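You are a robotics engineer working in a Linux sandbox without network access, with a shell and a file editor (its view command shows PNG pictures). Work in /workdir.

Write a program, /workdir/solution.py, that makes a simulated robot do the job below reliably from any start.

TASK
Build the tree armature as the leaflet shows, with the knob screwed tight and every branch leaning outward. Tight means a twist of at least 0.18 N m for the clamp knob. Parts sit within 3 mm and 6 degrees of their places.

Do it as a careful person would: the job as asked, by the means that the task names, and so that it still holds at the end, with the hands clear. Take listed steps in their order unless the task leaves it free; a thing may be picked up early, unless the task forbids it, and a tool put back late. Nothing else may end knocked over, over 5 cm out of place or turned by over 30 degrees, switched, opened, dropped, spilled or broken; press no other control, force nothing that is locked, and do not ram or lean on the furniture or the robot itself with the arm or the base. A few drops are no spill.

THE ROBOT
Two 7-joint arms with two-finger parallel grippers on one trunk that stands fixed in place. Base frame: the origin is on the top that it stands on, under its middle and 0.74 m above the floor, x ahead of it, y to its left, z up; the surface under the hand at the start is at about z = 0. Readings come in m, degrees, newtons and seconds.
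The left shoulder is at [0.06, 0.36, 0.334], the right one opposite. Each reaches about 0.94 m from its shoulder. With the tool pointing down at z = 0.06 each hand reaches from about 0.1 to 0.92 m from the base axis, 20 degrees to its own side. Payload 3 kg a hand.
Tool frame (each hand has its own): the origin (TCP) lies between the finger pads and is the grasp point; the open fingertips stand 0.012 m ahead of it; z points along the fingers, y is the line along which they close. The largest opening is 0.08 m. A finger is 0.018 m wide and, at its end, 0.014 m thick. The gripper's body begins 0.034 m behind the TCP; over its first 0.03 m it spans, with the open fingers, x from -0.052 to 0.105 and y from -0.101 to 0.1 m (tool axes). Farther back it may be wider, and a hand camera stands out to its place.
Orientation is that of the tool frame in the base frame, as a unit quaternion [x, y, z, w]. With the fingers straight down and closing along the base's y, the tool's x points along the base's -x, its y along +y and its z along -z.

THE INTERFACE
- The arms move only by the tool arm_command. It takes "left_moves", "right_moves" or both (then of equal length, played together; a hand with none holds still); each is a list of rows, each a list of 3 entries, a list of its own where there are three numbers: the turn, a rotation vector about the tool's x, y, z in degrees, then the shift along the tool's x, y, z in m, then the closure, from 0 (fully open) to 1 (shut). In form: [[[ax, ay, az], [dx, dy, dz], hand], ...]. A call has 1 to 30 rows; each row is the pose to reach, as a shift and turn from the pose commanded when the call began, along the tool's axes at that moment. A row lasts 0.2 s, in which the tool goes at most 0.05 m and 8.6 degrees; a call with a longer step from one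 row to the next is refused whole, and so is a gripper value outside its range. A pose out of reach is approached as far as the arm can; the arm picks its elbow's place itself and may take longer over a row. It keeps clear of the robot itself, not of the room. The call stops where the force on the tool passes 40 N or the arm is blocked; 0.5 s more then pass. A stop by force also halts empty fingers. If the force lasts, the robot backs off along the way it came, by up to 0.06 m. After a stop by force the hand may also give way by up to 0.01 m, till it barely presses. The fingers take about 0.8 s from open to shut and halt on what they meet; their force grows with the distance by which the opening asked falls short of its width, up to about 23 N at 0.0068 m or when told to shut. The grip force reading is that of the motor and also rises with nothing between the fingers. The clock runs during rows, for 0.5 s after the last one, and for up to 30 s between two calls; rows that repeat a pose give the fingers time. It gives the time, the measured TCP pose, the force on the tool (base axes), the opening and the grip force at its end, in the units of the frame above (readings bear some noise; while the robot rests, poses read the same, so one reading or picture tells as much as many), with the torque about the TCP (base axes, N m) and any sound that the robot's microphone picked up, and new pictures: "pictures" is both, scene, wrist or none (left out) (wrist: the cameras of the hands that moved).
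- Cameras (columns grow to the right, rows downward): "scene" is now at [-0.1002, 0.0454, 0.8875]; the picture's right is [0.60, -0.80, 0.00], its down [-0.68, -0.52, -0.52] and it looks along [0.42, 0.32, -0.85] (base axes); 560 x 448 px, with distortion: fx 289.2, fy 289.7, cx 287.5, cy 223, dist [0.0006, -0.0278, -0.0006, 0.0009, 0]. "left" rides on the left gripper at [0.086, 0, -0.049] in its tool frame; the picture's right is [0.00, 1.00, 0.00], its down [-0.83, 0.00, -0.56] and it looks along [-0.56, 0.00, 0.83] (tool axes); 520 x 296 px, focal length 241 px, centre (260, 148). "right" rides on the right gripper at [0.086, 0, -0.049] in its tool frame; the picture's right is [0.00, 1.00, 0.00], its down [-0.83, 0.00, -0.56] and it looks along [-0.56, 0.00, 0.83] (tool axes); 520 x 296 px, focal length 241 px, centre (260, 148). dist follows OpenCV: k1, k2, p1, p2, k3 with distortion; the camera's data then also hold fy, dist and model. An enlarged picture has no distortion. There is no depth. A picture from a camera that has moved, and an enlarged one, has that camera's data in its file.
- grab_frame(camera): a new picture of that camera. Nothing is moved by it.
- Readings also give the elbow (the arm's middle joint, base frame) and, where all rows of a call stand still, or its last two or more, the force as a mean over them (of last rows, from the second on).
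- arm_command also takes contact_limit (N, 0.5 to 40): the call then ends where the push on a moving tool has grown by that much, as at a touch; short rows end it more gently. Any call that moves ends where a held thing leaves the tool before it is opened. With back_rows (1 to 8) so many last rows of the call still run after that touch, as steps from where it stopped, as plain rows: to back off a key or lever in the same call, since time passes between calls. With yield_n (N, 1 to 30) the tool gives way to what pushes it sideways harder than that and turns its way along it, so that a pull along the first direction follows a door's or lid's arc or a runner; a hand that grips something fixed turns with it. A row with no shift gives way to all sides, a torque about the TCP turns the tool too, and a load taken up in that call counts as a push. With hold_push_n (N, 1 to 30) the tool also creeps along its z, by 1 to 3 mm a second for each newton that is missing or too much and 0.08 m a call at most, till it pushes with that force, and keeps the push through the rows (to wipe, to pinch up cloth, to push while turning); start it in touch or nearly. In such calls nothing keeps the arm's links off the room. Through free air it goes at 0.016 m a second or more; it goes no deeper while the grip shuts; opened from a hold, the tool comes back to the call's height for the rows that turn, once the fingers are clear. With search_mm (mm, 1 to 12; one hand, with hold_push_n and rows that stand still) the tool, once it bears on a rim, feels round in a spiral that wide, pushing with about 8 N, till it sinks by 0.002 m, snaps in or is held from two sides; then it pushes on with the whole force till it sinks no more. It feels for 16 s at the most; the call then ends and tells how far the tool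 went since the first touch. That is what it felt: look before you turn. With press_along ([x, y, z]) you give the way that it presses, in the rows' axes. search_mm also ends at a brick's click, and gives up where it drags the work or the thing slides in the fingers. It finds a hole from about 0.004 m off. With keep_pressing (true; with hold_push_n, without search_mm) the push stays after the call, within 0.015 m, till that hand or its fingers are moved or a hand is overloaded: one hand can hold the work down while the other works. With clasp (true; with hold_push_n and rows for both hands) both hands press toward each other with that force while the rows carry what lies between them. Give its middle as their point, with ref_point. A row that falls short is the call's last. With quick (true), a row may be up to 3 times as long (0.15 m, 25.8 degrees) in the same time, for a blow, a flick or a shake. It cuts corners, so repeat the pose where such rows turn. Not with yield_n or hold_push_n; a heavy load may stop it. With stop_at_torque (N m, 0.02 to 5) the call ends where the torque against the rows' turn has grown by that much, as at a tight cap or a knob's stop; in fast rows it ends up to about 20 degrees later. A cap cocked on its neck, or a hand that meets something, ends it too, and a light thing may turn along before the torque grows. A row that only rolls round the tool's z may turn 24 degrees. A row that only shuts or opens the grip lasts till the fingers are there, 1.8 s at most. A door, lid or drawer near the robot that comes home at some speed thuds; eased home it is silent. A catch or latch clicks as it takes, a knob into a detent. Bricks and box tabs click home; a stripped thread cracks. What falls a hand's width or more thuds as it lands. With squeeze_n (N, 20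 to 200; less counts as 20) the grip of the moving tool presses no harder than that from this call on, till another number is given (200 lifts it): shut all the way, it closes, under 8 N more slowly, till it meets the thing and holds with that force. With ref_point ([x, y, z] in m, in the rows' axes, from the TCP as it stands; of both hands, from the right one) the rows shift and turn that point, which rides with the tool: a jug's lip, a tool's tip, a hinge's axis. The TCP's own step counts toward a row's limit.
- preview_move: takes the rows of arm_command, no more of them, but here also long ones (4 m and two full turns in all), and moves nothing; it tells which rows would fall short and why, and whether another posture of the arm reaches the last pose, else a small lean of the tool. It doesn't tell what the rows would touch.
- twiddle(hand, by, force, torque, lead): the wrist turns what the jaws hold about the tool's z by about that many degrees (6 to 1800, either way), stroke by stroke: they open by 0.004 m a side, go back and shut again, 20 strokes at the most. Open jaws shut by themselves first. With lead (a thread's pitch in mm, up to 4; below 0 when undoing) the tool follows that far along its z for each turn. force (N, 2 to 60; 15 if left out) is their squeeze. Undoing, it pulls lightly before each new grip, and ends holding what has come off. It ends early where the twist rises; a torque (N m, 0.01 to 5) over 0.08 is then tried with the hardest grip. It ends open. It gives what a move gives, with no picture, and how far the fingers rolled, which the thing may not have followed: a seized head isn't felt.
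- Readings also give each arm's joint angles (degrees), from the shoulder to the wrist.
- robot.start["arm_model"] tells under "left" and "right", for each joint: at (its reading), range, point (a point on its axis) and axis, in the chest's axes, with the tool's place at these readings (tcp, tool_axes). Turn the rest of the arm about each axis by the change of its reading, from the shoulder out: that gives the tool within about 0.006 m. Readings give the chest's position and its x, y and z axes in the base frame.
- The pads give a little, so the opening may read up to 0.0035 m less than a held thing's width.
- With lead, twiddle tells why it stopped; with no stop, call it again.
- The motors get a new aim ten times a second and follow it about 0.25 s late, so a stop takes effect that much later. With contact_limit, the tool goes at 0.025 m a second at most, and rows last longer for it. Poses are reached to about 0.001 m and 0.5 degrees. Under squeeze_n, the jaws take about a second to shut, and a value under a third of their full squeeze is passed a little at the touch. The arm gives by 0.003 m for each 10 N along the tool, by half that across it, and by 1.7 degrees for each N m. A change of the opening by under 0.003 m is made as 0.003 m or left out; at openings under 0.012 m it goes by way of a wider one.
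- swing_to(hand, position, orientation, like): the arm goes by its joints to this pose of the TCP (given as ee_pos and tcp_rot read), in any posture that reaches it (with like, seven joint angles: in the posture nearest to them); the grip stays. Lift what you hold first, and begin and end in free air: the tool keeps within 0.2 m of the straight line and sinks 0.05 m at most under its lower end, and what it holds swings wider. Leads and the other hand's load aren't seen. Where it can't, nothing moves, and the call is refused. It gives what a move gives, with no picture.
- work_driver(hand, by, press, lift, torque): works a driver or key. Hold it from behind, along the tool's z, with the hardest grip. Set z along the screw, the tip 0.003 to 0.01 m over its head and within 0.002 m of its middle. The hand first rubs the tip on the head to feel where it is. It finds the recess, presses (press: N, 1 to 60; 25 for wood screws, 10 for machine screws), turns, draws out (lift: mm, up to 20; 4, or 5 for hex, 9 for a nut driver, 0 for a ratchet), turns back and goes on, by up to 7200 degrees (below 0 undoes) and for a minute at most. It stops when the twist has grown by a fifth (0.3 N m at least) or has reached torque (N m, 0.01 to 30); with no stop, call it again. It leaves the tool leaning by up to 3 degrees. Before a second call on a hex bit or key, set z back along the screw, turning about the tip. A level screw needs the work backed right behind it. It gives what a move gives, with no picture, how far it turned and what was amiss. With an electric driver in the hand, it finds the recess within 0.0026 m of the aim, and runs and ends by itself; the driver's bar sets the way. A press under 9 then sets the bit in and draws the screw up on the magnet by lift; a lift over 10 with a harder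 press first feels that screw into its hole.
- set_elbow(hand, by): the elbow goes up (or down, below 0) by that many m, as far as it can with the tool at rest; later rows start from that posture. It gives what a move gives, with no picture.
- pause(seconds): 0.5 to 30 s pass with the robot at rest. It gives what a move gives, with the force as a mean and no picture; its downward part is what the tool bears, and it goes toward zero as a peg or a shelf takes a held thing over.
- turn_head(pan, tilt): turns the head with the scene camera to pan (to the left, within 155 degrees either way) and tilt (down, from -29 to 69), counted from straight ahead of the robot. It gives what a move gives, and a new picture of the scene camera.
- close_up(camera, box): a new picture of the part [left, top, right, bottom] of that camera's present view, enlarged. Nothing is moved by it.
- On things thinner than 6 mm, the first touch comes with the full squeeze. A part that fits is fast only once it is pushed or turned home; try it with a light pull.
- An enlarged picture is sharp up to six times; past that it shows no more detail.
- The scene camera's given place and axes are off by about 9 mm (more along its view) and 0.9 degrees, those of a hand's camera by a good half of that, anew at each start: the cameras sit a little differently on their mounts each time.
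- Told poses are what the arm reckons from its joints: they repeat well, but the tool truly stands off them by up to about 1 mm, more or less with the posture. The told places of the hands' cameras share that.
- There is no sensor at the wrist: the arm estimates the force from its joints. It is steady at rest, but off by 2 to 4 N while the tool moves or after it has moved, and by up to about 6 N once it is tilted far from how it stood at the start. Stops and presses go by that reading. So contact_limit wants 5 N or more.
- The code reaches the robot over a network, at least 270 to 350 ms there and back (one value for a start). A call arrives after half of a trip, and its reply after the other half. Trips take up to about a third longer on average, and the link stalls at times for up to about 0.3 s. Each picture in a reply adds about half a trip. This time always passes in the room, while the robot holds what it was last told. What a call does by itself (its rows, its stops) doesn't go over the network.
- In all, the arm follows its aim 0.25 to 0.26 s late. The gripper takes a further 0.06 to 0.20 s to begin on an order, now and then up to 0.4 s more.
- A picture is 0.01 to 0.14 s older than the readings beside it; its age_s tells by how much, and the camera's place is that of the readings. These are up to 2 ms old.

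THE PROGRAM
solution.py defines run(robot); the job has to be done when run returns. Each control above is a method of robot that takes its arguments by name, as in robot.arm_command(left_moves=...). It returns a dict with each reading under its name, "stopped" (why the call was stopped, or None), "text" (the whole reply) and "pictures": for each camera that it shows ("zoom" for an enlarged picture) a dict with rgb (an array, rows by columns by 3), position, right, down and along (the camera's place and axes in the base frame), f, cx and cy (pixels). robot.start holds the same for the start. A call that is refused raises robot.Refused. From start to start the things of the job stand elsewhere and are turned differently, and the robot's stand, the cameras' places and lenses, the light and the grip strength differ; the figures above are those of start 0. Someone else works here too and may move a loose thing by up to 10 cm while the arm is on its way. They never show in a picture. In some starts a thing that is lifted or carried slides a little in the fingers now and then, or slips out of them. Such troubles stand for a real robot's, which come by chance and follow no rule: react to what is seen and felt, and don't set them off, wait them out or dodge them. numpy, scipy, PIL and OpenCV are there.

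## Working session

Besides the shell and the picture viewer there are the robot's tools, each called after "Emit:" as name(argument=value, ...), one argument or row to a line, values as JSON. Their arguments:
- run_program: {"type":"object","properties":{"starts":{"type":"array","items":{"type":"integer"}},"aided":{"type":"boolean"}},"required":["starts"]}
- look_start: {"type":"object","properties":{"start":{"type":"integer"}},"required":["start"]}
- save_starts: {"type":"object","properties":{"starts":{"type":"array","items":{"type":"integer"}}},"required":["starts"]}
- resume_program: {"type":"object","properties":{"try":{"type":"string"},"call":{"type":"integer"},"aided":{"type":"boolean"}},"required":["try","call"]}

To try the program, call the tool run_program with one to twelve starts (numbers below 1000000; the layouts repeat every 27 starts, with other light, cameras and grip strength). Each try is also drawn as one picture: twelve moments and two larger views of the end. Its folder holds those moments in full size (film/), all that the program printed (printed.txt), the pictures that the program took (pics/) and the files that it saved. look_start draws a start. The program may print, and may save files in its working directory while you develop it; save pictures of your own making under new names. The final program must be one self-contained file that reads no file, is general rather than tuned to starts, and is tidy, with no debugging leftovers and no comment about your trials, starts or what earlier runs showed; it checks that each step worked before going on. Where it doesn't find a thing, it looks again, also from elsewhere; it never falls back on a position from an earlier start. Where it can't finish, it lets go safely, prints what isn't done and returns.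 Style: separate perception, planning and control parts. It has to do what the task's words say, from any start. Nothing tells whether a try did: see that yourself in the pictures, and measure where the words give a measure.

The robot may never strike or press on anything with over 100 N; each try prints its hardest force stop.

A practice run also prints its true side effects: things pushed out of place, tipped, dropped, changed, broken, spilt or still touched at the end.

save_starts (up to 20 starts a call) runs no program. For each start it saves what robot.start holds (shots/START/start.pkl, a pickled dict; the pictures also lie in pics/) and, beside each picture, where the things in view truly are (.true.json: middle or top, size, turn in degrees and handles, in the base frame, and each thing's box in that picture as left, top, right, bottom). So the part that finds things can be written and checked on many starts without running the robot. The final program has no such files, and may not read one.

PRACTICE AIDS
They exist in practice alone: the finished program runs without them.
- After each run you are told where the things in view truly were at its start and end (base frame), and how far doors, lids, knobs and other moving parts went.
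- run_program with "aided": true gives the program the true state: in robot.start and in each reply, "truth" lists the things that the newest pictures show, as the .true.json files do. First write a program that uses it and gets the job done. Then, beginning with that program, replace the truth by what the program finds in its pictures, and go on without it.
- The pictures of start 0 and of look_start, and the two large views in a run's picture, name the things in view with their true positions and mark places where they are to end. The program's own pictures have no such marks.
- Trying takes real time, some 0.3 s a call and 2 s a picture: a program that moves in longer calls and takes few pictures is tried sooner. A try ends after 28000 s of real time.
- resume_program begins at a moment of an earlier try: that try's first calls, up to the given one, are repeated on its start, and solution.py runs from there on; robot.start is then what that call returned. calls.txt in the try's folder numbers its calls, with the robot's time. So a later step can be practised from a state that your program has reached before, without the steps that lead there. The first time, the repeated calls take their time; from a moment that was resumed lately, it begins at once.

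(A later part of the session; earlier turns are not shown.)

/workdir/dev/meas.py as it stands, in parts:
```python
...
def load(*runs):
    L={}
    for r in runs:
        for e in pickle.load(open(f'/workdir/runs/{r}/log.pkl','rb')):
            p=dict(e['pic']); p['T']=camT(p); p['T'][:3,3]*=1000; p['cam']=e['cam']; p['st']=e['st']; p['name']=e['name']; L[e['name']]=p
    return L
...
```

```bash
cd /workdir; cat dev/meas.py; cat shots/0/pics/000_scene.true.json | head -c 3500
```

```text
"""offline: bundle-adjust part dimensions from logged pictures"""
import numpy as np, cv2, pickle
from scipy.spatial.transform import Rotation as Rot
np.set_printoptions(precision=3,suppress=True,linewidth=200)
def T6(v):
    T=np.eye(4); T[:3,:3]=Rot.from_rotvec(v[3:]).as_matrix(); T[:3,3]=v[:3]; return T
def Tz(x,y,z,yaw): return T6(np.array([x,y,z,0,0,yaw]))
def camT(p):
    T=np.eye(4); T[:3,:3]=Rot.from_matrix(np.c_[p['right'],p['down'],p['along']]).as_matrix(); T[:3,3]=p['position']; return T
class Sh:
    def __init__(s): s.E=[]; s.S=[]
    def edge(s,a,b,n1,n2,smooth=0,n=8,tag=''):
        s.E.append((np.array(a,float),np.array(b,float),np.array(n1,float),np.array(n2,float),smooth,n,tag))
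    def prism(s,poly,z0,z1,T=np.eye(4),smooth=0,edges=True,n=8,tag='',bottom=True):
        poly=np.array(poly,float); m=len(poly); R=T[:3,:3]; f=lambda p,z:R@np.r_[p,z]+T[:3,3]
        d=np.roll(poly,-1,0)-poly; N=np.c_[d[:,1],-d[:,0],np.zeros(m)]; N/=np.linalg.norm(N,axis=1)[:,None]; N=N@R.T; up=R[:,2]
        s.S.append(np.array([np.r_[N[i],N[i]@f(poly[i],z0)] for i in range(m)]+[np.r_[up,up@f(poly[0],z1)],np.r_[-up,-up@f(poly[0],z0)]]))
        if not edges: return
        for i in range(m):
            j=(i+1)%m; k=1 if smooth else n
            s.edge(f(poly[i],z1),f(poly[j],z1),N[i],up,0,k,tag+'top')
            if bottom: s.edge(f(poly[i],z0),f(poly[j],z0),N[i],-up,0,k,tag+'bot')
            s.edge(f(poly[i],z0),f(poly[i],z1),N[i-1],N[i],smooth,max(3,n//2),tag+'side')
    def box(s,c,sx,sy,z0,z1,**k): s.prism(rect(sx,sy)+c,z0,z1,**k)
    def cyl(s,c,d,z0,z1,m=48,**k):
        a=np.arange(m)*2*np.pi/m; s.prism(np.c_[np.cos(a),np.sin(a)]*d/2+c,z0,z1,smooth=1,**k)
    def loop(s,poly,z,n=8,tag=''):
        for i in range(len(poly)): s.edge(np.r_[poly[i],z],np.r_[poly[(i+1)%len(poly)],z],[0,0,1],[0,0,1],0,n,tag)
    def tube(s,c,o,mouth,bore,z0,z1,ch,tag=''):
        n0=len(s.S); s.box(c,o,o,z0,z1,tag=tag); s.S.pop()
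        w=(o-mouth)/2; r=(o+mouth)/4
        for dx,dy in((1,0),(-1,0),(0,1),(0,-1)):
            s.box(np.array(c)+[dx*r,dy*r],w if dx else o,w if dy else o,z0,z1,edges=False)
        s.loop(rect(mouth,mouth)+c,z1,tag=tag+'mouth')
        if bore: s.loop(rect(bore,bore)+c,z1-ch,tag=tag+'bore')
    def arrays(s):
        P=[];D=[];A=[];B=[];M=[];G=[]
        for a,b,n1,n2,sm,n,tag in s.E:
            t=((np.arange(n)+0.5)/n*0.8+0.1)[:,None]
            P.append(a+(b-a)*t); D+= [(b-a)/np.linalg.norm(b-a)]*n; A+=[n1]*n; B+=[n2]*n; M+=[sm]*n; G+=[tag]*n
        return np.vstack(P),np.array(D),np.array(A),np.array(B),np.array(M,bool),np.array(G)
def rect(a,b): return np.array([[a,b],[-a,b],[-a,-b],[a,-b]])/2
def visible(sh,arr,eye):
    P,D,A,B,M,G=arr; V=eye-P; V/=np.linalg.norm(V,axis=1)[:,None]
    a=(A*V).sum(1)>0; b=(B*V).sum(1)>0
    ok=np.where(M,a!=b,a|b)
    for S in sh.S:
        num=S[:,3]-0.05-P@S[:,:3].T; den=V@S[:,:3].T
        with np.errstate(all='ignore'): t=num/den
        lo=np.where(den<0,t,-1e9).max(1); hi=np.where(den>0,t,1e9).min(1)
        ok&=~((lo<hi)&(hi>0.3))
    return ok
def proj(p,X): return X[:,:2]/X[:,2:]*p['f']+[p['cx']-0.5,p['cy']-0.5]
def ap(T,P): return P@T[:3,:3].T+T[:3,3]
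def prep(p):
    if 'im' not in p: p['im']=cv2.GaussianBlur(np.log(p['rgb'].astype(np.float32)+15),(0,0),0.8)
    return p['im']
def search(p,uv,nr,sig):
    w=int(np.ceil(2.5*sig))+2; s=np.arange(-w,w+0.1,0.5); tg=np.c_[-nr[:,1],nr[:,0]]
    pr=0
    for o in(-2,-1,0,1,2):
        q=(uv[:,None]+s[None,:,None]*nr[:,None]+o*tg[:,None]).astype(np.float32)
        pr=pr+cv2.remap(prep(p),q[...,0],q[...,1],cv2.INTER_CUBIC,borderMode=cv2.BORDER_REPLICATE)/5
    g=np.linalg.norm(pr[:,2:]-pr[:,:-2],axis=2); s=s[1:-1]
    pk=(g[:,1:-1]>=g[:,:-2])&(g[:,1:-1]>g[:,2:]); st=g[:,1:-1]/(g[:,1:-1]+0.05)
    sc=pk*st*np.exp(-s[1:-1]**2/2/sig**2); i=sc.argmax(1); r=np.arange(len(uv))
    a,b,c=g[r,i],g[r,i+1],g[r,i+2]
    d=s[i+1]+0.25*(a-c)/np.minimum(a-2*b+c,-1e-9)
    return np.where(sc[r,i]>0,d,0),np.where(sc[r,i]>0,st[r,i],0)**2
def bundle(terms,x0,sig,sched=(8,6,4,3,2,1.5,1.5,1,1),show=None):
    """terms: (pic, shape_fn(x), pose_fn(x)->body in camera, mm units)"""
    keys=list(x0); x=np.array([x0[k] for k in keys],float); xs=x.copy(); sg=np.array([sig[k] for k in keys],float)
    class Rec(dict):
        def __getitem__(s,k): s.used.add(k); return dict.__getitem__(s,k)
    def D(x): d=Rec(zip(keys,x)); d.used=set(); return d
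    for sp in sched:
        H=np.diag(1/sg**2); g=(xs-x)/sg**2; out=[]
        for p,sf,pf in terms:
            d=D(x); sh=sf(d); su=set(d.used); T=pf(d); arr=sh.arrays()
            ok=visible(sh,arr,np.linalg.inv(T)[:3,3]); uv=proj(p,ap(T,arr[0]))
            ok&=(uv>3).all(1)&(uv<np.array(p['rgb'].shape[1::-1])-4).all(1)
            if 'mask' in p: ok[ok]&=p['mask'][uv[ok,1].astype(int),uv[ok,0].astype(int)]
            if ok.sum()<2: continue
            uv=uv[ok]; tg=proj(p,ap(T,arr[0][ok]+0.1*arr[1][ok]))-uv; nr=np.c_[tg[:,1],-tg[:,0]]; nr/=np.linalg.norm(nr,axis=1)[:,None]
            r,w=search(p,uv,nr,sp); w=w/(1+(r/sp)**2)**2
            J=np.zeros((len(r),len(x)))
            for k in d.used:
                i=keys.index(k); e=min(sg[i]*1e-2,1e-2); y=x.copy(); y[i]+=e; dy=D(y)
                P=sf(dy).arrays()[0] if k in su else arr[0]
                J[:,i]=((proj(p,ap(pf(dy),P[ok]))-uv)*nr).sum(1)/e
            W=w/(max(sp,1))**2; H+=J.T@(J*W[:,None]); g+=J.T@(r*W); out.append((p,uv,nr,r,w))
        x=x+np.linalg.solve(H,g)
    sd=np.sqrt(np.diag(np.linalg.inv(H)))
    if show:
        ims={}
        for p,uv,nr,r,w in out:
            im=ims.setdefault(id(p),cv2.resize(np.uint8(255*(p['rgb'][:,:,::-1]/255.)**0.6),None,fx=1.5,fy=1.5,interpolation=cv2.INTER_CUBIC))
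            for u,ww in zip(uv,w): cv2.circle(im,tuple(int(a) for a in((u+0.5)*1.5-0.5)*16),20,(0,255,0) if ww>0.15 else (0,0,255),-1,cv2.LINE_AA,4)
        ims=[cv2.resize(i,(780,444)) for i in ims.values()]
        if len(ims)%2: ims.append(ims[0]*0)
        cv2.imwrite(show,np.vstack([np.hstack(ims[i:i+2]) for i in range(0,len(ims),2)]))
    return dict(zip(keys,x)),dict(zip(keys,sd))
def load(*runs):
    L={}
    for r in runs:
        for e in pickle.load(open(f'/workdir/runs/{r}/log.pkl','rb')):
            p=dict(e['pic']); p['T']=camT(p); p['T'][:3,3]*=1000; p['cam']=e['cam']; p['st']=e['st']; p['name']=e['name']; L[e['name']]=p
    return L
class Prob:
    def __init__(s): s.x={}; s.s={}; s.t=[]
    def add(s,sig,**kw):
        for k,v in kw.items(): s.x[k]=v; s.s[k]=sig
    def six(s,n,st,sr,v=np.zeros(6)):
        if n+'0' in s.x: return
        for i in range(6): s.x[f'{n}{i}']=v[i]; s.s[f'{n}{i}']=st if i<3 else np.radians(sr)
    def term(s,p,sf,bf,st=0.4,sr=0.15):
        s.six(p['cam'],4,0.5); s.six('v'+p['name'],st,sr)
        six=lambda d,n:T6(np.array([d[f'{n}{i}'] for i in range(6)]))
        s.t.append((p,sf,lambda d:np.linalg.inv(p['T']@six(d,'v'+p['name'])@six(d,p['cam']))@bf(d)))
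    def run(s,**k):
        x,sd=bundle(s.t,s.x,s.s,**k); s.res=x
        print('  '.join(f'{k}={x[k]:.2f}±{sd[k]:.2f}' if s.s[k]>0.1 else f'{k}={np.degrees(x[k]):.2f}d' for k in x if k[0]!='v'))
        return x
{"time_s": 0.0, "things": [{"name": "armature board", "centre": [0.313, 0.389, 0.023], "size": [0.17, 0.17, 0.045], "yaw": -90.0, "tilt": 0, "foot_top_z": [0.0, 0.045], "box": [256, 201, 310, 260]}, {"name": "square post", "centre": [0.364, 0.521, 0.082], "size": [0.028, 0.028, 0.153], "yaw": -95.0, "tilt": 0, "foot_top_z": [0.005, 0.158], "box": [253, 175, 263, 203]}, {"name": "large cork ring", "centre": [0.201, 0.196, 0.008], "size": [0.058, 0.058, 0.016], "yaw": -107.0, "tilt": 0, "foot_top_z": [0.0, 0.016], "box": [295, 274, 313, 293]}, {"name": "medium cork ring", "centre": [0.162, 0.081, 0.008], "size": [0.048, 0.048, 0.016], "yaw": -74.0, "tilt": 0, "foot_top_z": [0.0, 0.016], "box": [320, 306, 337, 323]}, {"name": "small cork ring", "centre": [0.184, 0.271, 0.008], "size": [0.038, 0.038, 0.016], "yaw": -107.0, "tilt": 0, "foot_top_z": [0.0, 0.016], "box": [277, 268, 288, 281]}, {"name": "four-way hub", "centre": [0.377, 0.213, 0.01], "size": [0.104, 0.104, 0.02], "yaw": -87.0, "tilt": 0, "foot_top_z": [0.0, 0.02], "box": [315, 229, 344, 255]}, {"name": "two-way hub", "centre": [0.496, 0.115, 0.01], "size": [0.07, 0.026, 0.02], "yaw": -101.0, "tilt": 0, "foot_top_z": [0.0, 0.02], "box": [360, 224, 380, 242]}, {"name": "long branch", "centre": [0.417, 0.753, 0.055], "size": [0.067, 0.01, 0.102], "yaw": -5.0, "tilt": 3, "foot_top_z": [0.002, 0.108]}, {"name": "long branch", "centre": [0.413, 0.716, 0.055], "size": [0.067, 0.01, 0.102], "yaw": -5.0, "tilt": 3, "foot_top_z": [0.002, 0.108]}, {"name": "long branch", "centre": [0.41, 0.678, 0.055], "size": [0.067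, 0.01, 0.102], "yaw": -5.0, "tilt": 3, "foot_top_z": [0.002, 0.108]}, {"name": "long branch", "centre": [0.406, 0.64, 0.055], "size": [0.067, 0.01, 0.102], "yaw": -5.0, "tilt": 3, "foot_top_z": [0.002, 0.108]}, {"name": "short branch", "centre": [0.386, 0.604, 0.043], "size": [0.034, 0.01, 0.077], "yaw": -5.0, "tilt": 3, "foot_top_z": [0.004, 0.082], "box": [240, 174, 248, 190]}, {"name": "short branch", "centre": [0.382, 0.566, 0.043], "size": [0.034, 0.01, 0.077], "yaw": -5.0, "tilt": 3, "foot_top_z": [0.004, 0.082], "box": [248, 180, 254, 195]}, {"name": "branch holder", "centre": [0.384, 0.636, 0.011], "size": [0.28, 0.073, 0.022], "yaw": -95.0, "tilt": 0, "foot_top_z": [0.0, 0.022], "box": [235, 176, 271, 211]}, {"name": "armature leaflet", "centre": [0.582, 0.438, 0.133], "size": [0.42, 0.193, 0.265], "yaw": -94.0, "tilt": 0, "foot_top_z": [0.0, 0.265], "box": [254, 100, 377, 221]}, {"name": "short log", "centre": [0.38, -0.145, 0.025], "size": [0.037, 0.035, 0.049], "yaw": -100.0, "tilt": 0, "foot_top_z": [0.0, 0.049], "box": [419, 293, 436, 308]}]}
```

View /workdir/start0/pics/000_scene.png

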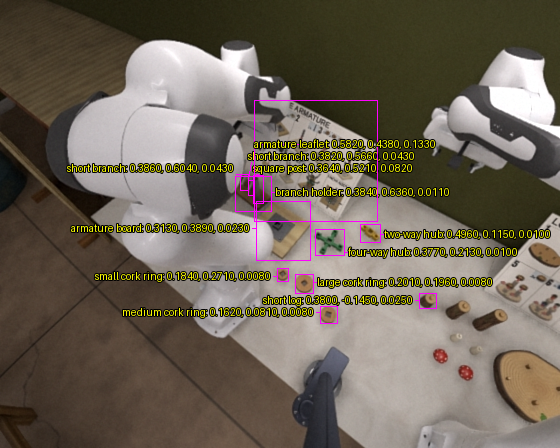

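```bash
cd /workdir; cat solution.py; ls runs/006_start10 runs/009_start10 runs/004_start3 runs/005_start3; python3 -c "
import pickle,pprint
d=pickle.load(open('shots/0/start.pkl','rb'))
print(d.keys())
pprint.pprint(d['arm_model'],width=200,compact=True)
print(d['text'])
print({k:(v.keys()) for k,v in d['pictures'].items()})
"
```

```text
import sys; sys.path.insert(0,'/workdir/dev')
from ex import *
import builtins
def run(robot):
    x=X(robot); t0=time.time(); out=[]
    import ex; ex.print=lambda *a,**k:None
    def T(n): return [t for t in x.truth if t['name']==n][0]
    def both(l,r,Rl,Rr,gl,gr,**kw):
        rows={}; D={}
        for h,p,R in(('left',l,Rl),('right',r,Rr)):
            p0,R0=x.pose(h); D[h]=(R0.T@(np.array(p)-p0),Rot.from_matrix(R0.T@R).as_rotvec(degrees=True))
        n=int(max(1,*[np.ceil(np.linalg.norm(d)/0.04) for d,w in D.values()],*[np.ceil(np.linalg.norm(w)/8) for d,w in D.values()]))
        for h,g in(('left',gl),('right',gr)): rows[h+'_moves']=[[list(D[h][1]*(i+1)/n),list(D[h][0]*(i+1)/n),g] for i in range(n)]
        r=x.upd(robot.arm_command(**rows,**kw))
        if r['stopped'] or 'sound' in r['text'] or 'heard' in r['text']: print('  STOP',r['clock'],[l for l in r['text'].split('\n') if not l.startswith(('left','right','chest','head','clock'))])
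        return r
    def spots():
        a,b=T('square post'),T('two-way hub')
        return np.array(a['centre'][:2]),np.array(b['centre'][:2]),down(a['yaw']-90),down(b['yaw'])
    a,b,Rl,Rr=spots(); first={(t['name']):t['centre'] for t in x.truth if 'branch' not in t['name'] or 'holder' in t['name']}
    both([*a,0.24],[b[0]-0.03,b[1],0.2],Rl,Rr,0.4,0.3,pictures='scene')
    a,b,Rl,Rr=spots()
    both([*a,0.19],[*b,0.06],Rl,Rr,0.4,0.3,pictures='scene')
    a,b,Rl,Rr=spots()
    both([*a,0.13],[*b,0.016],Rl,Rr,0.4,0.3)
    r=both([*a,0.13],[*b,0.016],Rl,Rr,1,1); print('w',r['left_grip_width'],r['right_grip_width'],r['left_gripper_force'],r['right_gripper_force'])
    for i in range(8):
        d=np.array([0,0.08*(i%2)]) 
        r=both([*(a+[-0.0,0]+d*0.5),0.27],[*(b+d-[0.02,0]),0.12],Rl,Rr,1,1,pictures='scene' if i in(0,1,3,5,7) else 'none')
        if i in(0,1,3,5,7):
            s=''
            for h,n in(('left','square post'),('right','two-way hub')):
                p,R=x.pose(h); s+=f" {h} {(R.T@(np.array(T(n)['centre'])-p)*1000).round()} tilt {T(n)['tilt']} w {r[h+'_grip_width']}"
            print(r['clock'],s)
    for t in x.truth:
        if t['name'] in first and t['name'] not in('square post','two-way hub') and np.abs(np.array(t['centre'])-first[t['name']]).max()>0.003: print('MOVED',t['name'],first[t['name']],t['centre'])
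    print('post',first['square post'],a,'hub',first['two-way hub'],b,'wall',t0%10000,time.time()-t0)
runs/004_start3:
calls.txt
film
film.png
log.pkl
pics
printed.txt
solution.py
x_board1.png
x_board1z.png
x_board2.png
x_board2z.png
x_board3.png
x_board3z.png
x_fing_open.png
x_fing_shut.png
x_fing_shut_z.png
x_grip_front.png
x_grip_front_z.png
x_grip_side.png
x_grip_side_z.png
x_scene.png

runs/005_start3:
calls.txt
film
film.png
log.pkl
pics
printed.txt
solution.py
x_bd_-10.png
x_bd_-90.png
x_bd_180.png
x_br_3.png
x_br_3b.png
x_br_4.png
x_br_side.png
x_br_side_full.png
x_h2_-10.png
x_h2_-90.png
x_h2_180.png
x_h4_-10.png
x_h4_-90.png
x_h4_180.png
x_hold_3.png
x_hold_4.png
x_hold_top.png
x_hold_top2.png
x_knob_a.png
x_lr_-10.png
x_lr_-90.png
x_lr_180.png
x_mr.png
x_post_a.png
x_post_b.png
x_post_side.png
x_post_side_bot.png
x_post_side_top.png
x_sp_a.png
x_sp_r.png
x_sr_-10.png
x_sr_-90.png
x_sr_180.png

runs/006_start10:
calls.txt
film
film.png
log.pkl
pics
printed.txt
solution.py
x_end.png
x_lar0.png
x_lar1.png
x_lar2.png
x_med0.png
x_med1.png
x_med2.png
x_p0.png
x_p1.png
x_p2.png
x_p3.png
x_p3z.png
x_p4.png
x_p4z.png
x_sma0.png
x_sma1.png
x_sma2.png

runs/009_start10:
calls.txt
film
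film.png
log.pkl
pics
printed.txt
solution.py
x_La.png
x_Lb.png
x_Lc.png
x_Ld.png
x_Le.png
x_Lf.png
x_Lg.png
x_Lside.png
x_Lsidez.png
dict_keys(['stopped', 'text', 'clock', 'left_ee_pos', 'left_tcp_rot', 'left_contact_force', 'left_wrist_torque', 'left_grip_width', 'left_gripper_force', 'left_joint angles', 'left_elbow', 'right_ee_pos', 'right_tcp_rot', 'right_contact_force', 'right_wrist_torque', 'right_grip_width', 'right_gripper_force', 'right_joint angles', 'right_elbow', 'chest position', 'chest axes', 'head pan, tilt', 'pictures', 'arm_model'])
{'left': {'at': [-31.05, -26.66, 1.6, 153.59, 0.91, 53.03, -30.18],
          'axis': [[0.0, 0.0, -1.0], [-0.5159, 0.8567, 0.0], [0.3843, 0.2314, -0.8937], [-0.4942, 0.8693, 0.0126], [-0.6911, -0.4016, 0.601], [-0.5025, 0.8646, -0.0001], [-0.0005, -0.0002, 1.0]],
          'point': [[0.06, 0.36, 0.0], [0.06, 0.36, 0.0], [-0.0614, 0.2869, 0.2825], [0.0029, 0.3229, 0.3194], [0.3118, 0.5009, 0.1546], [0.3118, 0.5009, 0.1546], [0.3879, 0.5451, 0.0477]],
          'range': [[-164.0, 164.0], [-99.0, 99.0], [-164.0, 164.0], [6.0, 174.0], [-164.0, 164.0], [-33.0, 179.0], [-209.0, 119.0]],
          'slides': [False, False, False, False, False, False, False],
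          'tcp': [0.388, 0.5452, -0.0523],
          'tool_axes': [[-1.0, 0.0002, -0.0005], [0.0002, 1.0, 0.0002], [0.0005, 0.0002, -1.0]]},
 'right': {'at': [30.16, 19.7, 4.93, 89.9, -1.74, 70.43, 35.4],
           'axis': [[0.0, 0.0, 1.0], [-0.5025, 0.8646, 0.0], [0.2915, 0.1694, 0.9415], [-0.5706, 0.8207, 0.029], [0.7683, 0.5459, -0.3343], [-0.5791, 0.8153, 0.0004], [0.0003, 0.0007, -1.0]],
           'point': [[0.06, -0.36, 0.0], [0.06, -0.36, 0.0], [0.1521, -0.3065, 0.2975], [0.2154, -0.2615, 0.2698], [0.5344, -0.0379, 0.2192], [0.5344, -0.0379, 0.2192], [0.6062, 0.0131, 0.1122]],
           'range': [[-164.0, 164.0], [-99.0, 99.0], [-164.0, 164.0], [6.0, 174.0], [-164.0, 164.0], [-33.0, 179.0], [-209.0, 119.0]],
           'slides': [False, False, False, False, False, False, False],
           'tcp': [0.6062, 0.0132, 0.0122],
           'tool_axes': [[-1.0, 0.0003, -0.0003], [0.0003, 1.0, 0.0007], [0.0003, 0.0007, -1.0]]}}
clock: 0.0
left_ee_pos: [0.3882, 0.5449, 0.2815]
left_tcp_rot: [0.0, 1.0, 0.0, 0.0]
left_contact_force: [0.0, 0.0, 0.0]
left_wrist_torque: [0.0, 0.0, 0.0]
left_grip_width: 0.0801
left_gripper_force: 0.1
left_joint angles: [-31.1, -26.7, 1.6, 153.6, 0.9, 53.0, -30.2]
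left_elbow: [0.0031, 0.3228, 0.6529]
right_ee_pos: [0.6061, 0.0128, 0.3461]
right_tcp_rot: [0.0, 1.0, 0.0, 0.0]
right_contact_force: [0.0, 0.0, 0.0]
right_wrist_torque: [0.0, 0.0, 0.0]
right_grip_width: 0.0801
right_gripper_force: 0.1
right_joint angles: [30.2, 19.7, 4.9, 89.9, -1.7, 70.4, 35.4]
right_elbow: [0.2149, -0.262, 0.6041]
chest position: [-0.0, 0.0, 0.3339]
chest axes: [[1.0, -0.0004, 0.0], [0.0004, 1.0, 0.0], [0.0, 0.0, 1.0]]
head pan, tilt: [37.2, 58.5]
{'scene': dict_keys(['position', 'right', 'down', 'along', 'f', 'cx', 'cy', 'fy', 'dist', 'model', 'age_s', 'rgb']), 'right': dict_keys(['position', 'right', 'down', 'along', 'f', 'cx', 'cy', 'age_s', 'rgb']), 'left': dict_keys(['position', 'right', 'down', 'along', 'f', 'cx', 'cy', 'age_s', 'rgb'])}
```

```bash
cd /workdir; cat dev/mont.py; R=runs/005_start3; python3 dev/mont.py tmp/m.png 3 1 $R/x_bd_180.png $R/x_h4_180.png $R/x_h2_180.png $R/x_lr_180.png $R/x_knob_a.png $R/x_sp_a.png $R/x_hold_top.png $R/x_hold_3.png $R/x_post_a.png runs/009_start10/x_Lc.png runs/009_start10/x_Le.png runs/006_start10/x_p3.png
```

```text
import sys, cv2, numpy as np
# usage: mont.py out cols scale files...
out,cols,sc=sys.argv[1],int(sys.argv[2]),float(sys.argv[3])
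ims=[]
for f in sys.argv[4:]:
    im=cv2.imread(f); im=cv2.resize(im,None,fx=sc,fy=sc,interpolation=cv2.INTER_CUBIC if sc>=1 else cv2.INTER_AREA)
    cv2.putText(im,f.split('/')[-1][:-4],(4,14),0,0.45,(0,255,255),1); ims.append(im)
H=max(i.shape[0] for i in ims);W=max(i.shape[1] for i in ims)
rows=(len(ims)+cols-1)//cols
m=np.zeros((rows*H,cols*W,3),np.uint8)
for k,i in enumerate(ims): m[k//cols*H:k//cols*H+i.shape[0],k%cols*W:k%cols*W+i.shape[1]]=i
cv2.imwrite(out,m)
```

View /workdir/tmp/m.png

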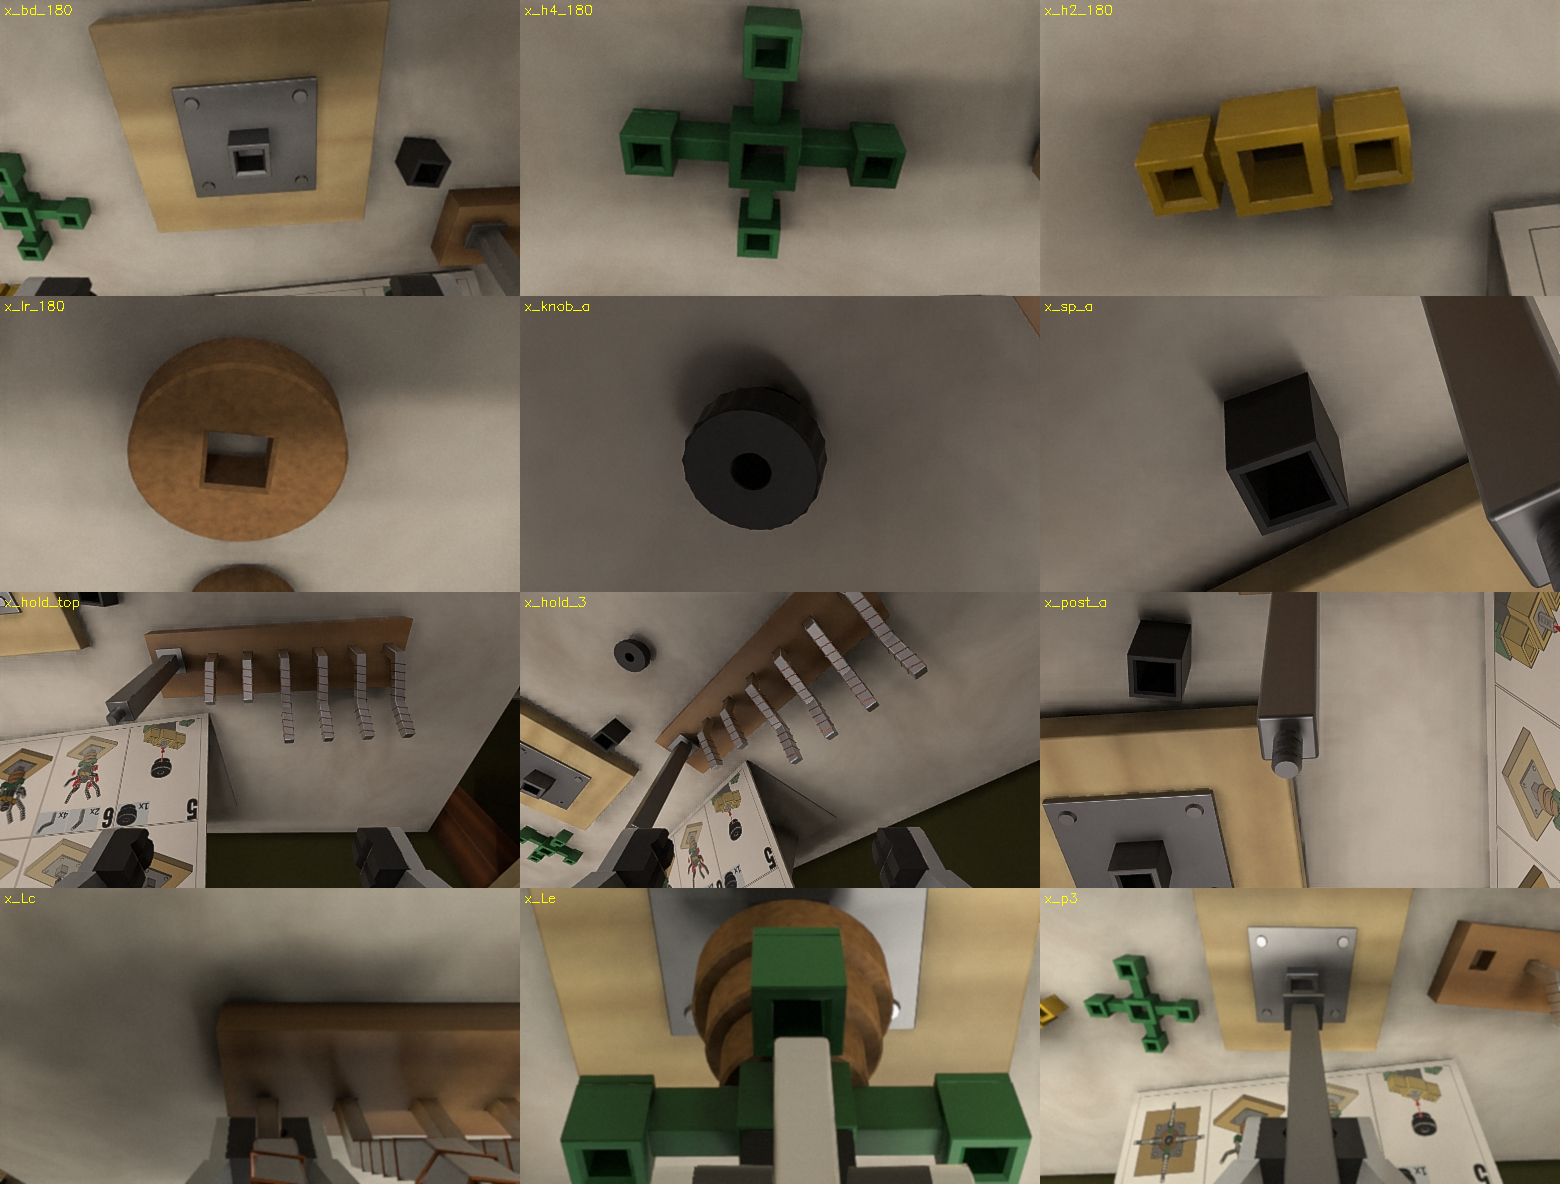

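```bash
cd /workdir; R=runs/004_start3; python3 dev/mont.py tmp/m.png 2 1.3 $R/x_grip_front.png $R/x_grip_side.png $R/x_grip_front_z.png $R/x_grip_side_z.png $R/x_fing_open.png $R/x_fing_shut.png; python3 - <<'E'
import sys; sys.path.insert(0,'dev')
from meas import *
for run in ['005_start3','009_start10']:
  L=load(run)
  for n,p in L.items():
    h=p['cam']
    if h=='scene': continue
    T=np.eye(4); T[:3,:3]=Rot.from_quat(p['st'][h+'_tcp_rot']).as_matrix(); T[:3,3]=np.array(p['st'][h+'_ee_pos'])*1000
    M=np.linalg.inv(T)@p['T']
    print(n,h,T[:3,3].round(),M[:3,3].round(1),Rot.from_matrix(M[:3,:3]).as_euler('xyz',degrees=True).round(2))
print({k:v for k,v in p.items() if k not in('rgb','st','T')})
E
cat runs/009_start10/calls.txt | tail -30 | cut -c1-200
```

```text
lr_180 right [192.  68. 100.] [ 85.8  -0.1 -49.4] [-34.15   0.16  89.97]
lr_-90 right [204.  60. 100.] [ 85.9   0.4 -49.4] [-34.26   0.07  90.21]
lr_-10 right [212.  67. 100.] [ 85.6   0.4 -49.2] [-34.24  -0.09  90.23]
sr_180 right [267.  68. 100.] [ 86.4  -0.5 -49.2] [-34.2    0.08  89.81]
sr_-90 right [276.  60. 100.] [ 85.8   0.8 -49.1] [-34.29   0.05  90.21]
sr_-10 right [285.  67.  99.] [ 85.4   0.6 -49.5] [-34.27  -0.07  90.31]
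h4_180 right [368.  77. 101.] [ 86.2  -0.4 -49.5] [-34.2    0.11  89.68]
h4_-90 right [378.  67. 102.] [ 85.8   0.5 -49.3] [-34.28   0.02  90.17]
h4_-10 right [388.  75. 102.] [ 85.2  -0.1 -49. ] [-34.3    0.01  90.2 ]
h2_180 right [494.   5. 102.] [ 86.6   0.2 -49.4] [-34.1    0.08  89.9 ]
h2_-90 right [502.  -4. 102.] [ 86.1   0.8 -49.1] [-34.25   0.13  90.28]
h2_-10 right [512.   3. 101.] [ 85.7   0.4 -49.1] [-34.27  -0.1   90.24]
mr right [168. -28. 100.] [ 85.7  -0.5 -49.1] [-34.32   0.15  89.95]
bd_180 right [256. 268. 181.] [ 86.9  -0.2 -49.2] [-34.06   0.16  89.79]
bd_-90 right [304. 219. 179.] [ 86.    0.7 -49.5] [-34.23   0.06  90.21]
bd_-10 right [352. 259. 179.] [ 86.    0.2 -49.2] [-34.32  -0.17  90.15]
sp_r right [327. 379. 116.] [ 86.2   0.3 -48.7] [-34.3   -0.03  89.84]
hold_top left [400. 550. 250.] [ 85.1  -0.4 -48.1] [-34.19   0.16  89.97]
hold_top2 left [400. 500. 250.] [ 86.    0.5 -48.2] [-34.17  -0.05  89.82]
post_a left [400. 500. 250.] [ 86.1   0.5 -48.2] [-34.18  -0.05  89.77]
post_b left [360. 500. 220.] [ 86.5   0.5 -48. ] [-34.25  -0.08  89.93]
knob_a left [360. 500. 220.] [ 86.6   0.6 -48. ] [-34.26  -0.09  89.89]
sp_a left [360. 500. 220.] [ 86.5   0.5 -48. ] [-34.26  -0.08  89.89]
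br_side left [408. 754. 130.] [ 86.1   0.5 -48.4] [-34.04  -0.07  90.  ]
br_side_full left [408. 754. 130.] [ 86.    0.5 -48.6] [-33.99  -0.08  90.  ]
hold_3 left [400. 600. 221.] [ 85.6   0.7 -47.7] [-34.2   -0.03  90.2 ]
br_3 left [400. 600. 221.] [ 85.5   0.  -47.8] [-34.19  -0.01  89.69]
br_3b left [400. 600. 221.] [ 85.5   0.  -47.7] [-34.19  -0.02  89.7 ]
hold_4 left [399. 499. 220.] [ 85.4  -1.1 -48.8] [-34.05   0.03  90.11]
br_4 left [399. 499. 220.] [ 85.2  -1.1 -48.8] [-34.02   0.03  90.1 ]
post_side right [400. 314. 169.] [ 85.9   0.7 -49.4] [-34.37  -0.06  89.97]
post_side_top right [400. 314. 169.] [ 86.    0.5 -49.5] [-34.39  -0.09  89.97]
post_side_bot right [400. 314. 169.] [ 85.9   0.5 -49.6] [-34.39  -0.09  89.97]
La left [405. 651. 124.] [ 85.1   0.4 -47.5] [-34.29  -0.01  90.06]
Lb left [405. 651.  54.] [ 85.    0.4 -47.7] [-34.23   0.06  90.03]
Lc left [406. 652.  54.] [ 85.1   0.1 -47.9] [-34.24   0.05  90.04]
Ld left [424. 254. 176.] [ 84.5   0.7 -48.1] [-34.19  -0.04  90.15]
Le left [424. 254. 176.] [ 84.5   0.6 -48.1] [-34.19  -0.04  90.15]
Lside right [430. 130. 210.] [ 85.4  -0.4 -49.4] [-34.17  -0.05  89.99]
Lsidez right [430. 130. 210.] [ 85.4  -0.4 -49.4] [-34.17  -0.05  89.99]
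Lf left [424. 254. 149.] [ 84.6   0.7 -48.2] [-34.21  -0.03  90.16]
Lg left [424. 254. 229.] [ 85.1   0.5 -48. ] [-34.21  -0.04  90.16]
{'position': array([0.508, 0.246, 0.277]), 'right': array([-0.093, -0.996,  0.004]), 'down': array([-0.821,  0.078,  0.565]), 'along': array([-0.563,  0.049, -0.825]), 'f': 241.2, 'cx': 260.0, 'cy': 148.0, 'age_s': 0.08, 'cam': 'left', 'name': 'Lg'}
230 475.9 s close_up
231 478.8 s arm_command
232 480.2 s pause
233 481.2 s arm_command
234 482.6 s pause
235 482.9 s grab_frame
236 483.4 s close_up
237 486.3 s arm_command
238 488.5 s arm_command
239 489.9 s pause
240 490.2 s grab_frame
241 491.6 s arm_command
242 493.0 s arm_command
243 494.4 s pause
244 494.7 s grab_frame
245 495.1 s grab_frame
246 498.5 s arm_command
247 501.4 s arm_command
248 503.2 s arm_command
249 505.1 s arm_command
250 505.3 s grab_frame
251 507.4 s arm_command
252 507.7 s grab_frame
253 509.7 s arm_command
254 510.0 s grab_frame
255 512.0 s arm_command
256 512.3 s grab_frame
257 513.5 s arm_command
258 515.6 s arm_command
259 518.4 s arm_command
```

View /workdir/tmp/m.png

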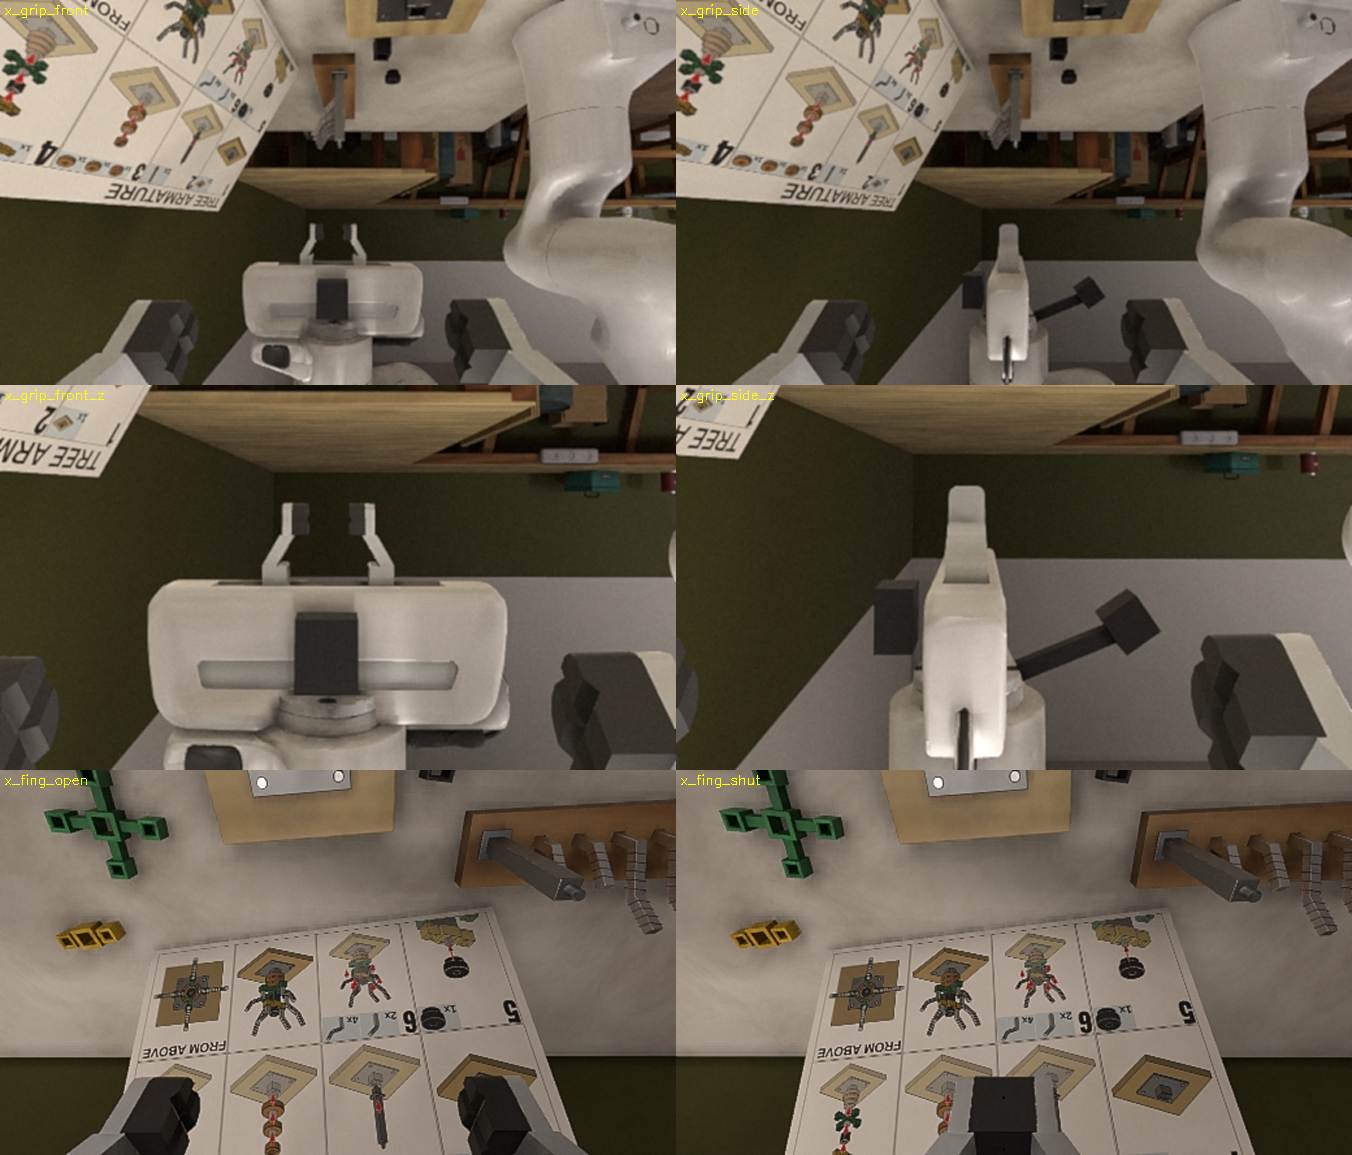

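```bash
cd /workdir; cat dev/m1.py; cat runs/009_start10/pics/$(ls runs/009_start10/pics | grep -v true | grep json | tail -1); ls runs/009_start10/pics | tail -8; python3 - <<'E'
import pickle, json, numpy as np
for s in range(14):
    t={}
    for x in json.load(open(f'shots/{s}/pics/000_scene.true.json'))['things']+json.load(open(f'shots/{s}/pics/000_left.true.json'))['things']+json.load(open(f'shots/{s}/pics/000_right.true.json'))['things']:
        t.setdefault(x['name'],x)
    d=pickle.load(open(f'shots/{s}/start.pkl','rb'))
    f=lambda n:(f"{t[n]['centre'][0]*1000:.0f},{t[n]['centre'][1]*1000:.0f}"+(f"/{t[n]['yaw']:.0f}" if n in('armature board','armature leaflet','branch holder') else '')) if n in t else '-'
    print(s,' '.join(f(n).ljust(12 if n in('armature board','armature leaflet','branch holder') else 7) for n in['armature board','armature leaflet','branch holder','four-way hub','two-way hub','large cork ring','medium cork ring','small cork ring']),[f(n) for n in t if 'spacer' in n or 'knob' in n],np.round(d['left_ee_pos'],2),np.round(d['right_ee_pos'],2))
E
```

```text
from meas import *
L=load('004_start3','005_start3')
def board(d):
    s=Sh(); s.box([0,0],170,170,0,d['bh'],n=16); s.box([0,0],d['pw'],d['pw'],d['bh'],d['ph'],n=12,bottom=False)
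    s.tube([0,0],d['so'],d['sm'],d['sb'],d['ph'],45,d['sc']); return s
def ring(D):
    def f(d):
        s=Sh(); s.cyl([0,0],D,0,16); s.S=[]; s.tube([0,0],D*0.7,d['rm'],d['rb'],0,16,d['rc']); s.E=[e for e in s.E[:144]+s.E[156:]]; return s
    return f
def hub(r,dirs):
    def f(d):
        s=Sh(); s.tube([0,0],d['ho'],d['hm'],0,0,20,1)
        for u in dirs:
            u=np.array(u); s.tube(u*d[r],d['ko'],d['km'],d['kb'],0,20,d['kc'])
            a,b=d['ho']/2,d[r]-d['ko']/2
            s.box(u*(a+b)/2,*( (b-a,d['aw']) if u[0] else (d['aw'],b-a)),d['a0'],d['a1'],edges=r=='r4')
        return s
    return f
P=Prob()
P.add(2,bh=20,pw=85,ph=24,so=26,sm=20,sb=16.5,sc=2,rm=19,rb=17,rc=1,ho=26,hm=17.5,ko=19,km=13,kb=10.5,kc=1.2,r4=42.5,r2=25.5,aw=10,a0=0,a1=12)
def body(n,x,y,yaw):
    P.add(1,**{n+'x':x,n+'y':y}); P.add(0.01,**{n+'a':np.radians(yaw)})
    return lambda d:Tz(d[n+'x'],d[n+'y'],0,d[n+'a'])
b=body('bd',304,268,-86); l=body('lr',203,69,-97); s=body('sr',276,69,-73); h4=body('h4',378,77,-94); h2=body('h2',503,5,-81)
for y in('180','-90','-10'):
    P.term(L['lr_'+y],ring(58),l); P.term(L['sr_'+y],ring(38),s)
x=P.run(sched=(20,15,10,8,6,4,3,2),show='../tmp/a.png')
P.x.update({k:v for k,v in x.items() if k.startswith('right')})
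for y in('180','-90','-10'):
    P.term(L['bd_'+y],board,b); P.term(L['h4_'+y],hub('r4',[(1,0),(-1,0),(0,1),(0,-1)]),h4); P.term(L['h2_'+y],hub('r2',[(1,0),(-1,0)]),h2)
for n in ('board1z','board2','board3z'): P.term(L[n],board,b)
P.run(sched=(6,4,4,3,2,2,1.5,1.5,1,1),show='../tmp/a.png')
im=cv2.imread('../tmp/a.png'); cv2.imwrite('../tmp/a.png',np.vstack([im[:444],im[444*3:444*5],im[444*8:]]))
{"position": [0.3998, 0.1529, 0.1907], "right": [-0.9999, 0.0086, 0.012], "down": [0.0141, 0.7985, 0.6019], "along": [-0.0044, 0.602, -0.7986], "f": 241.2, "cx": 260.0, "cy": 148.0, "age_s": 0.11}293_right.json
293_right.png
295_right.json
295_right.png
297_right.json
297_right.png
299_right.json
299_right.png
0 313,389/-90  582,438/-94  384,636/-95  377,213 496,115 201,196 162,81  184,271 [] [0.39 0.54 0.28] [0.61 0.01 0.35]
1 281,265/-100 624,270/-90  422,530/-73  427,92  376,-57 179,75  175,-77 290,92  [] [0.45 0.53 0.35] [0.56 0.07 0.25]
2 306,286/-85  626,274/-90  458,499/-88  394,95  508,-28 148,93  311,-74 222,123 ['277,440'] [0.46 0.49 0.34] [0.54 0.03 0.26]
3 304,268/-86  -            396,573/-87  378,77  503,5   203,69  168,-20 276,69  ['327,393', '292,500'] [0.42 0.52 0.34] [0.56 0.05 0.32]
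4 364,255/-81  607,239/-92  -            402,84  492,-47 184,103 213,-56 143,231 ['370,389', '218,384'] [0.19 0.76 0.35] [0.55 0.09 0.33]
5 355,363/-81  613,341/-89  409,640/-102 398,192 371,57  293,146 236,58  302,223 ['306,610'] [0.39 0.54 0.27] [0.59 0.   0.28]
6 355,277/-102 -            420,562/-109 438,96  401,-50 178,27  276,-22 235,96  ['296,440', '297,543'] [0.46 0.51 0.32] [0.48 0.03 0.27]
7 293,274/-84  620,272/-89  462,504/-88  442,96  414,-62 182,51  332,26  230,133 ['268,397'] [0.37 0.56 0.27] [0.55 0.08 0.29]
8 335,255/-83  613,197/-91  391,519/-102 404,83  371,-79 278,44  188,-22 147,189 ['294,410'] [0.35 0.52 0.35] [0.63 0.   0.35]
9 353,274/-92  617,248/-90  415,546/-89  387,90  481,-52 181,117 177,-69 276,123 ['337,396'] [0.35 0.48 0.26] [0.52 0.01 0.28]
10 369,259/-93  602,243/-85  -            396,95  400,-30 185,60  246,-22 188,141 ['282,448', '272,500'] [0.46 0.49 0.34] [0.48 0.07 0.27]
11 344,265/-83  594,152/-98  419,565/-107 386,76  379,-77 176,25  266,5   205,208 ['271,480'] [0.47 0.5  0.35] [0.55 0.11 0.32]
12 331,371/-101 611,352/-89  416,637/-76  386,170 470,77  178,185 168,60  272,204 [] [0.41 0.55 0.32] [ 0.57 -0.    0.27]
13 352,280/-88  622,200/-91  407,529/-92  404,79  374,-47 288,44  309,-51 281,143 [] [0.42 0.51 0.25] [0.58 0.03 0.33]
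```

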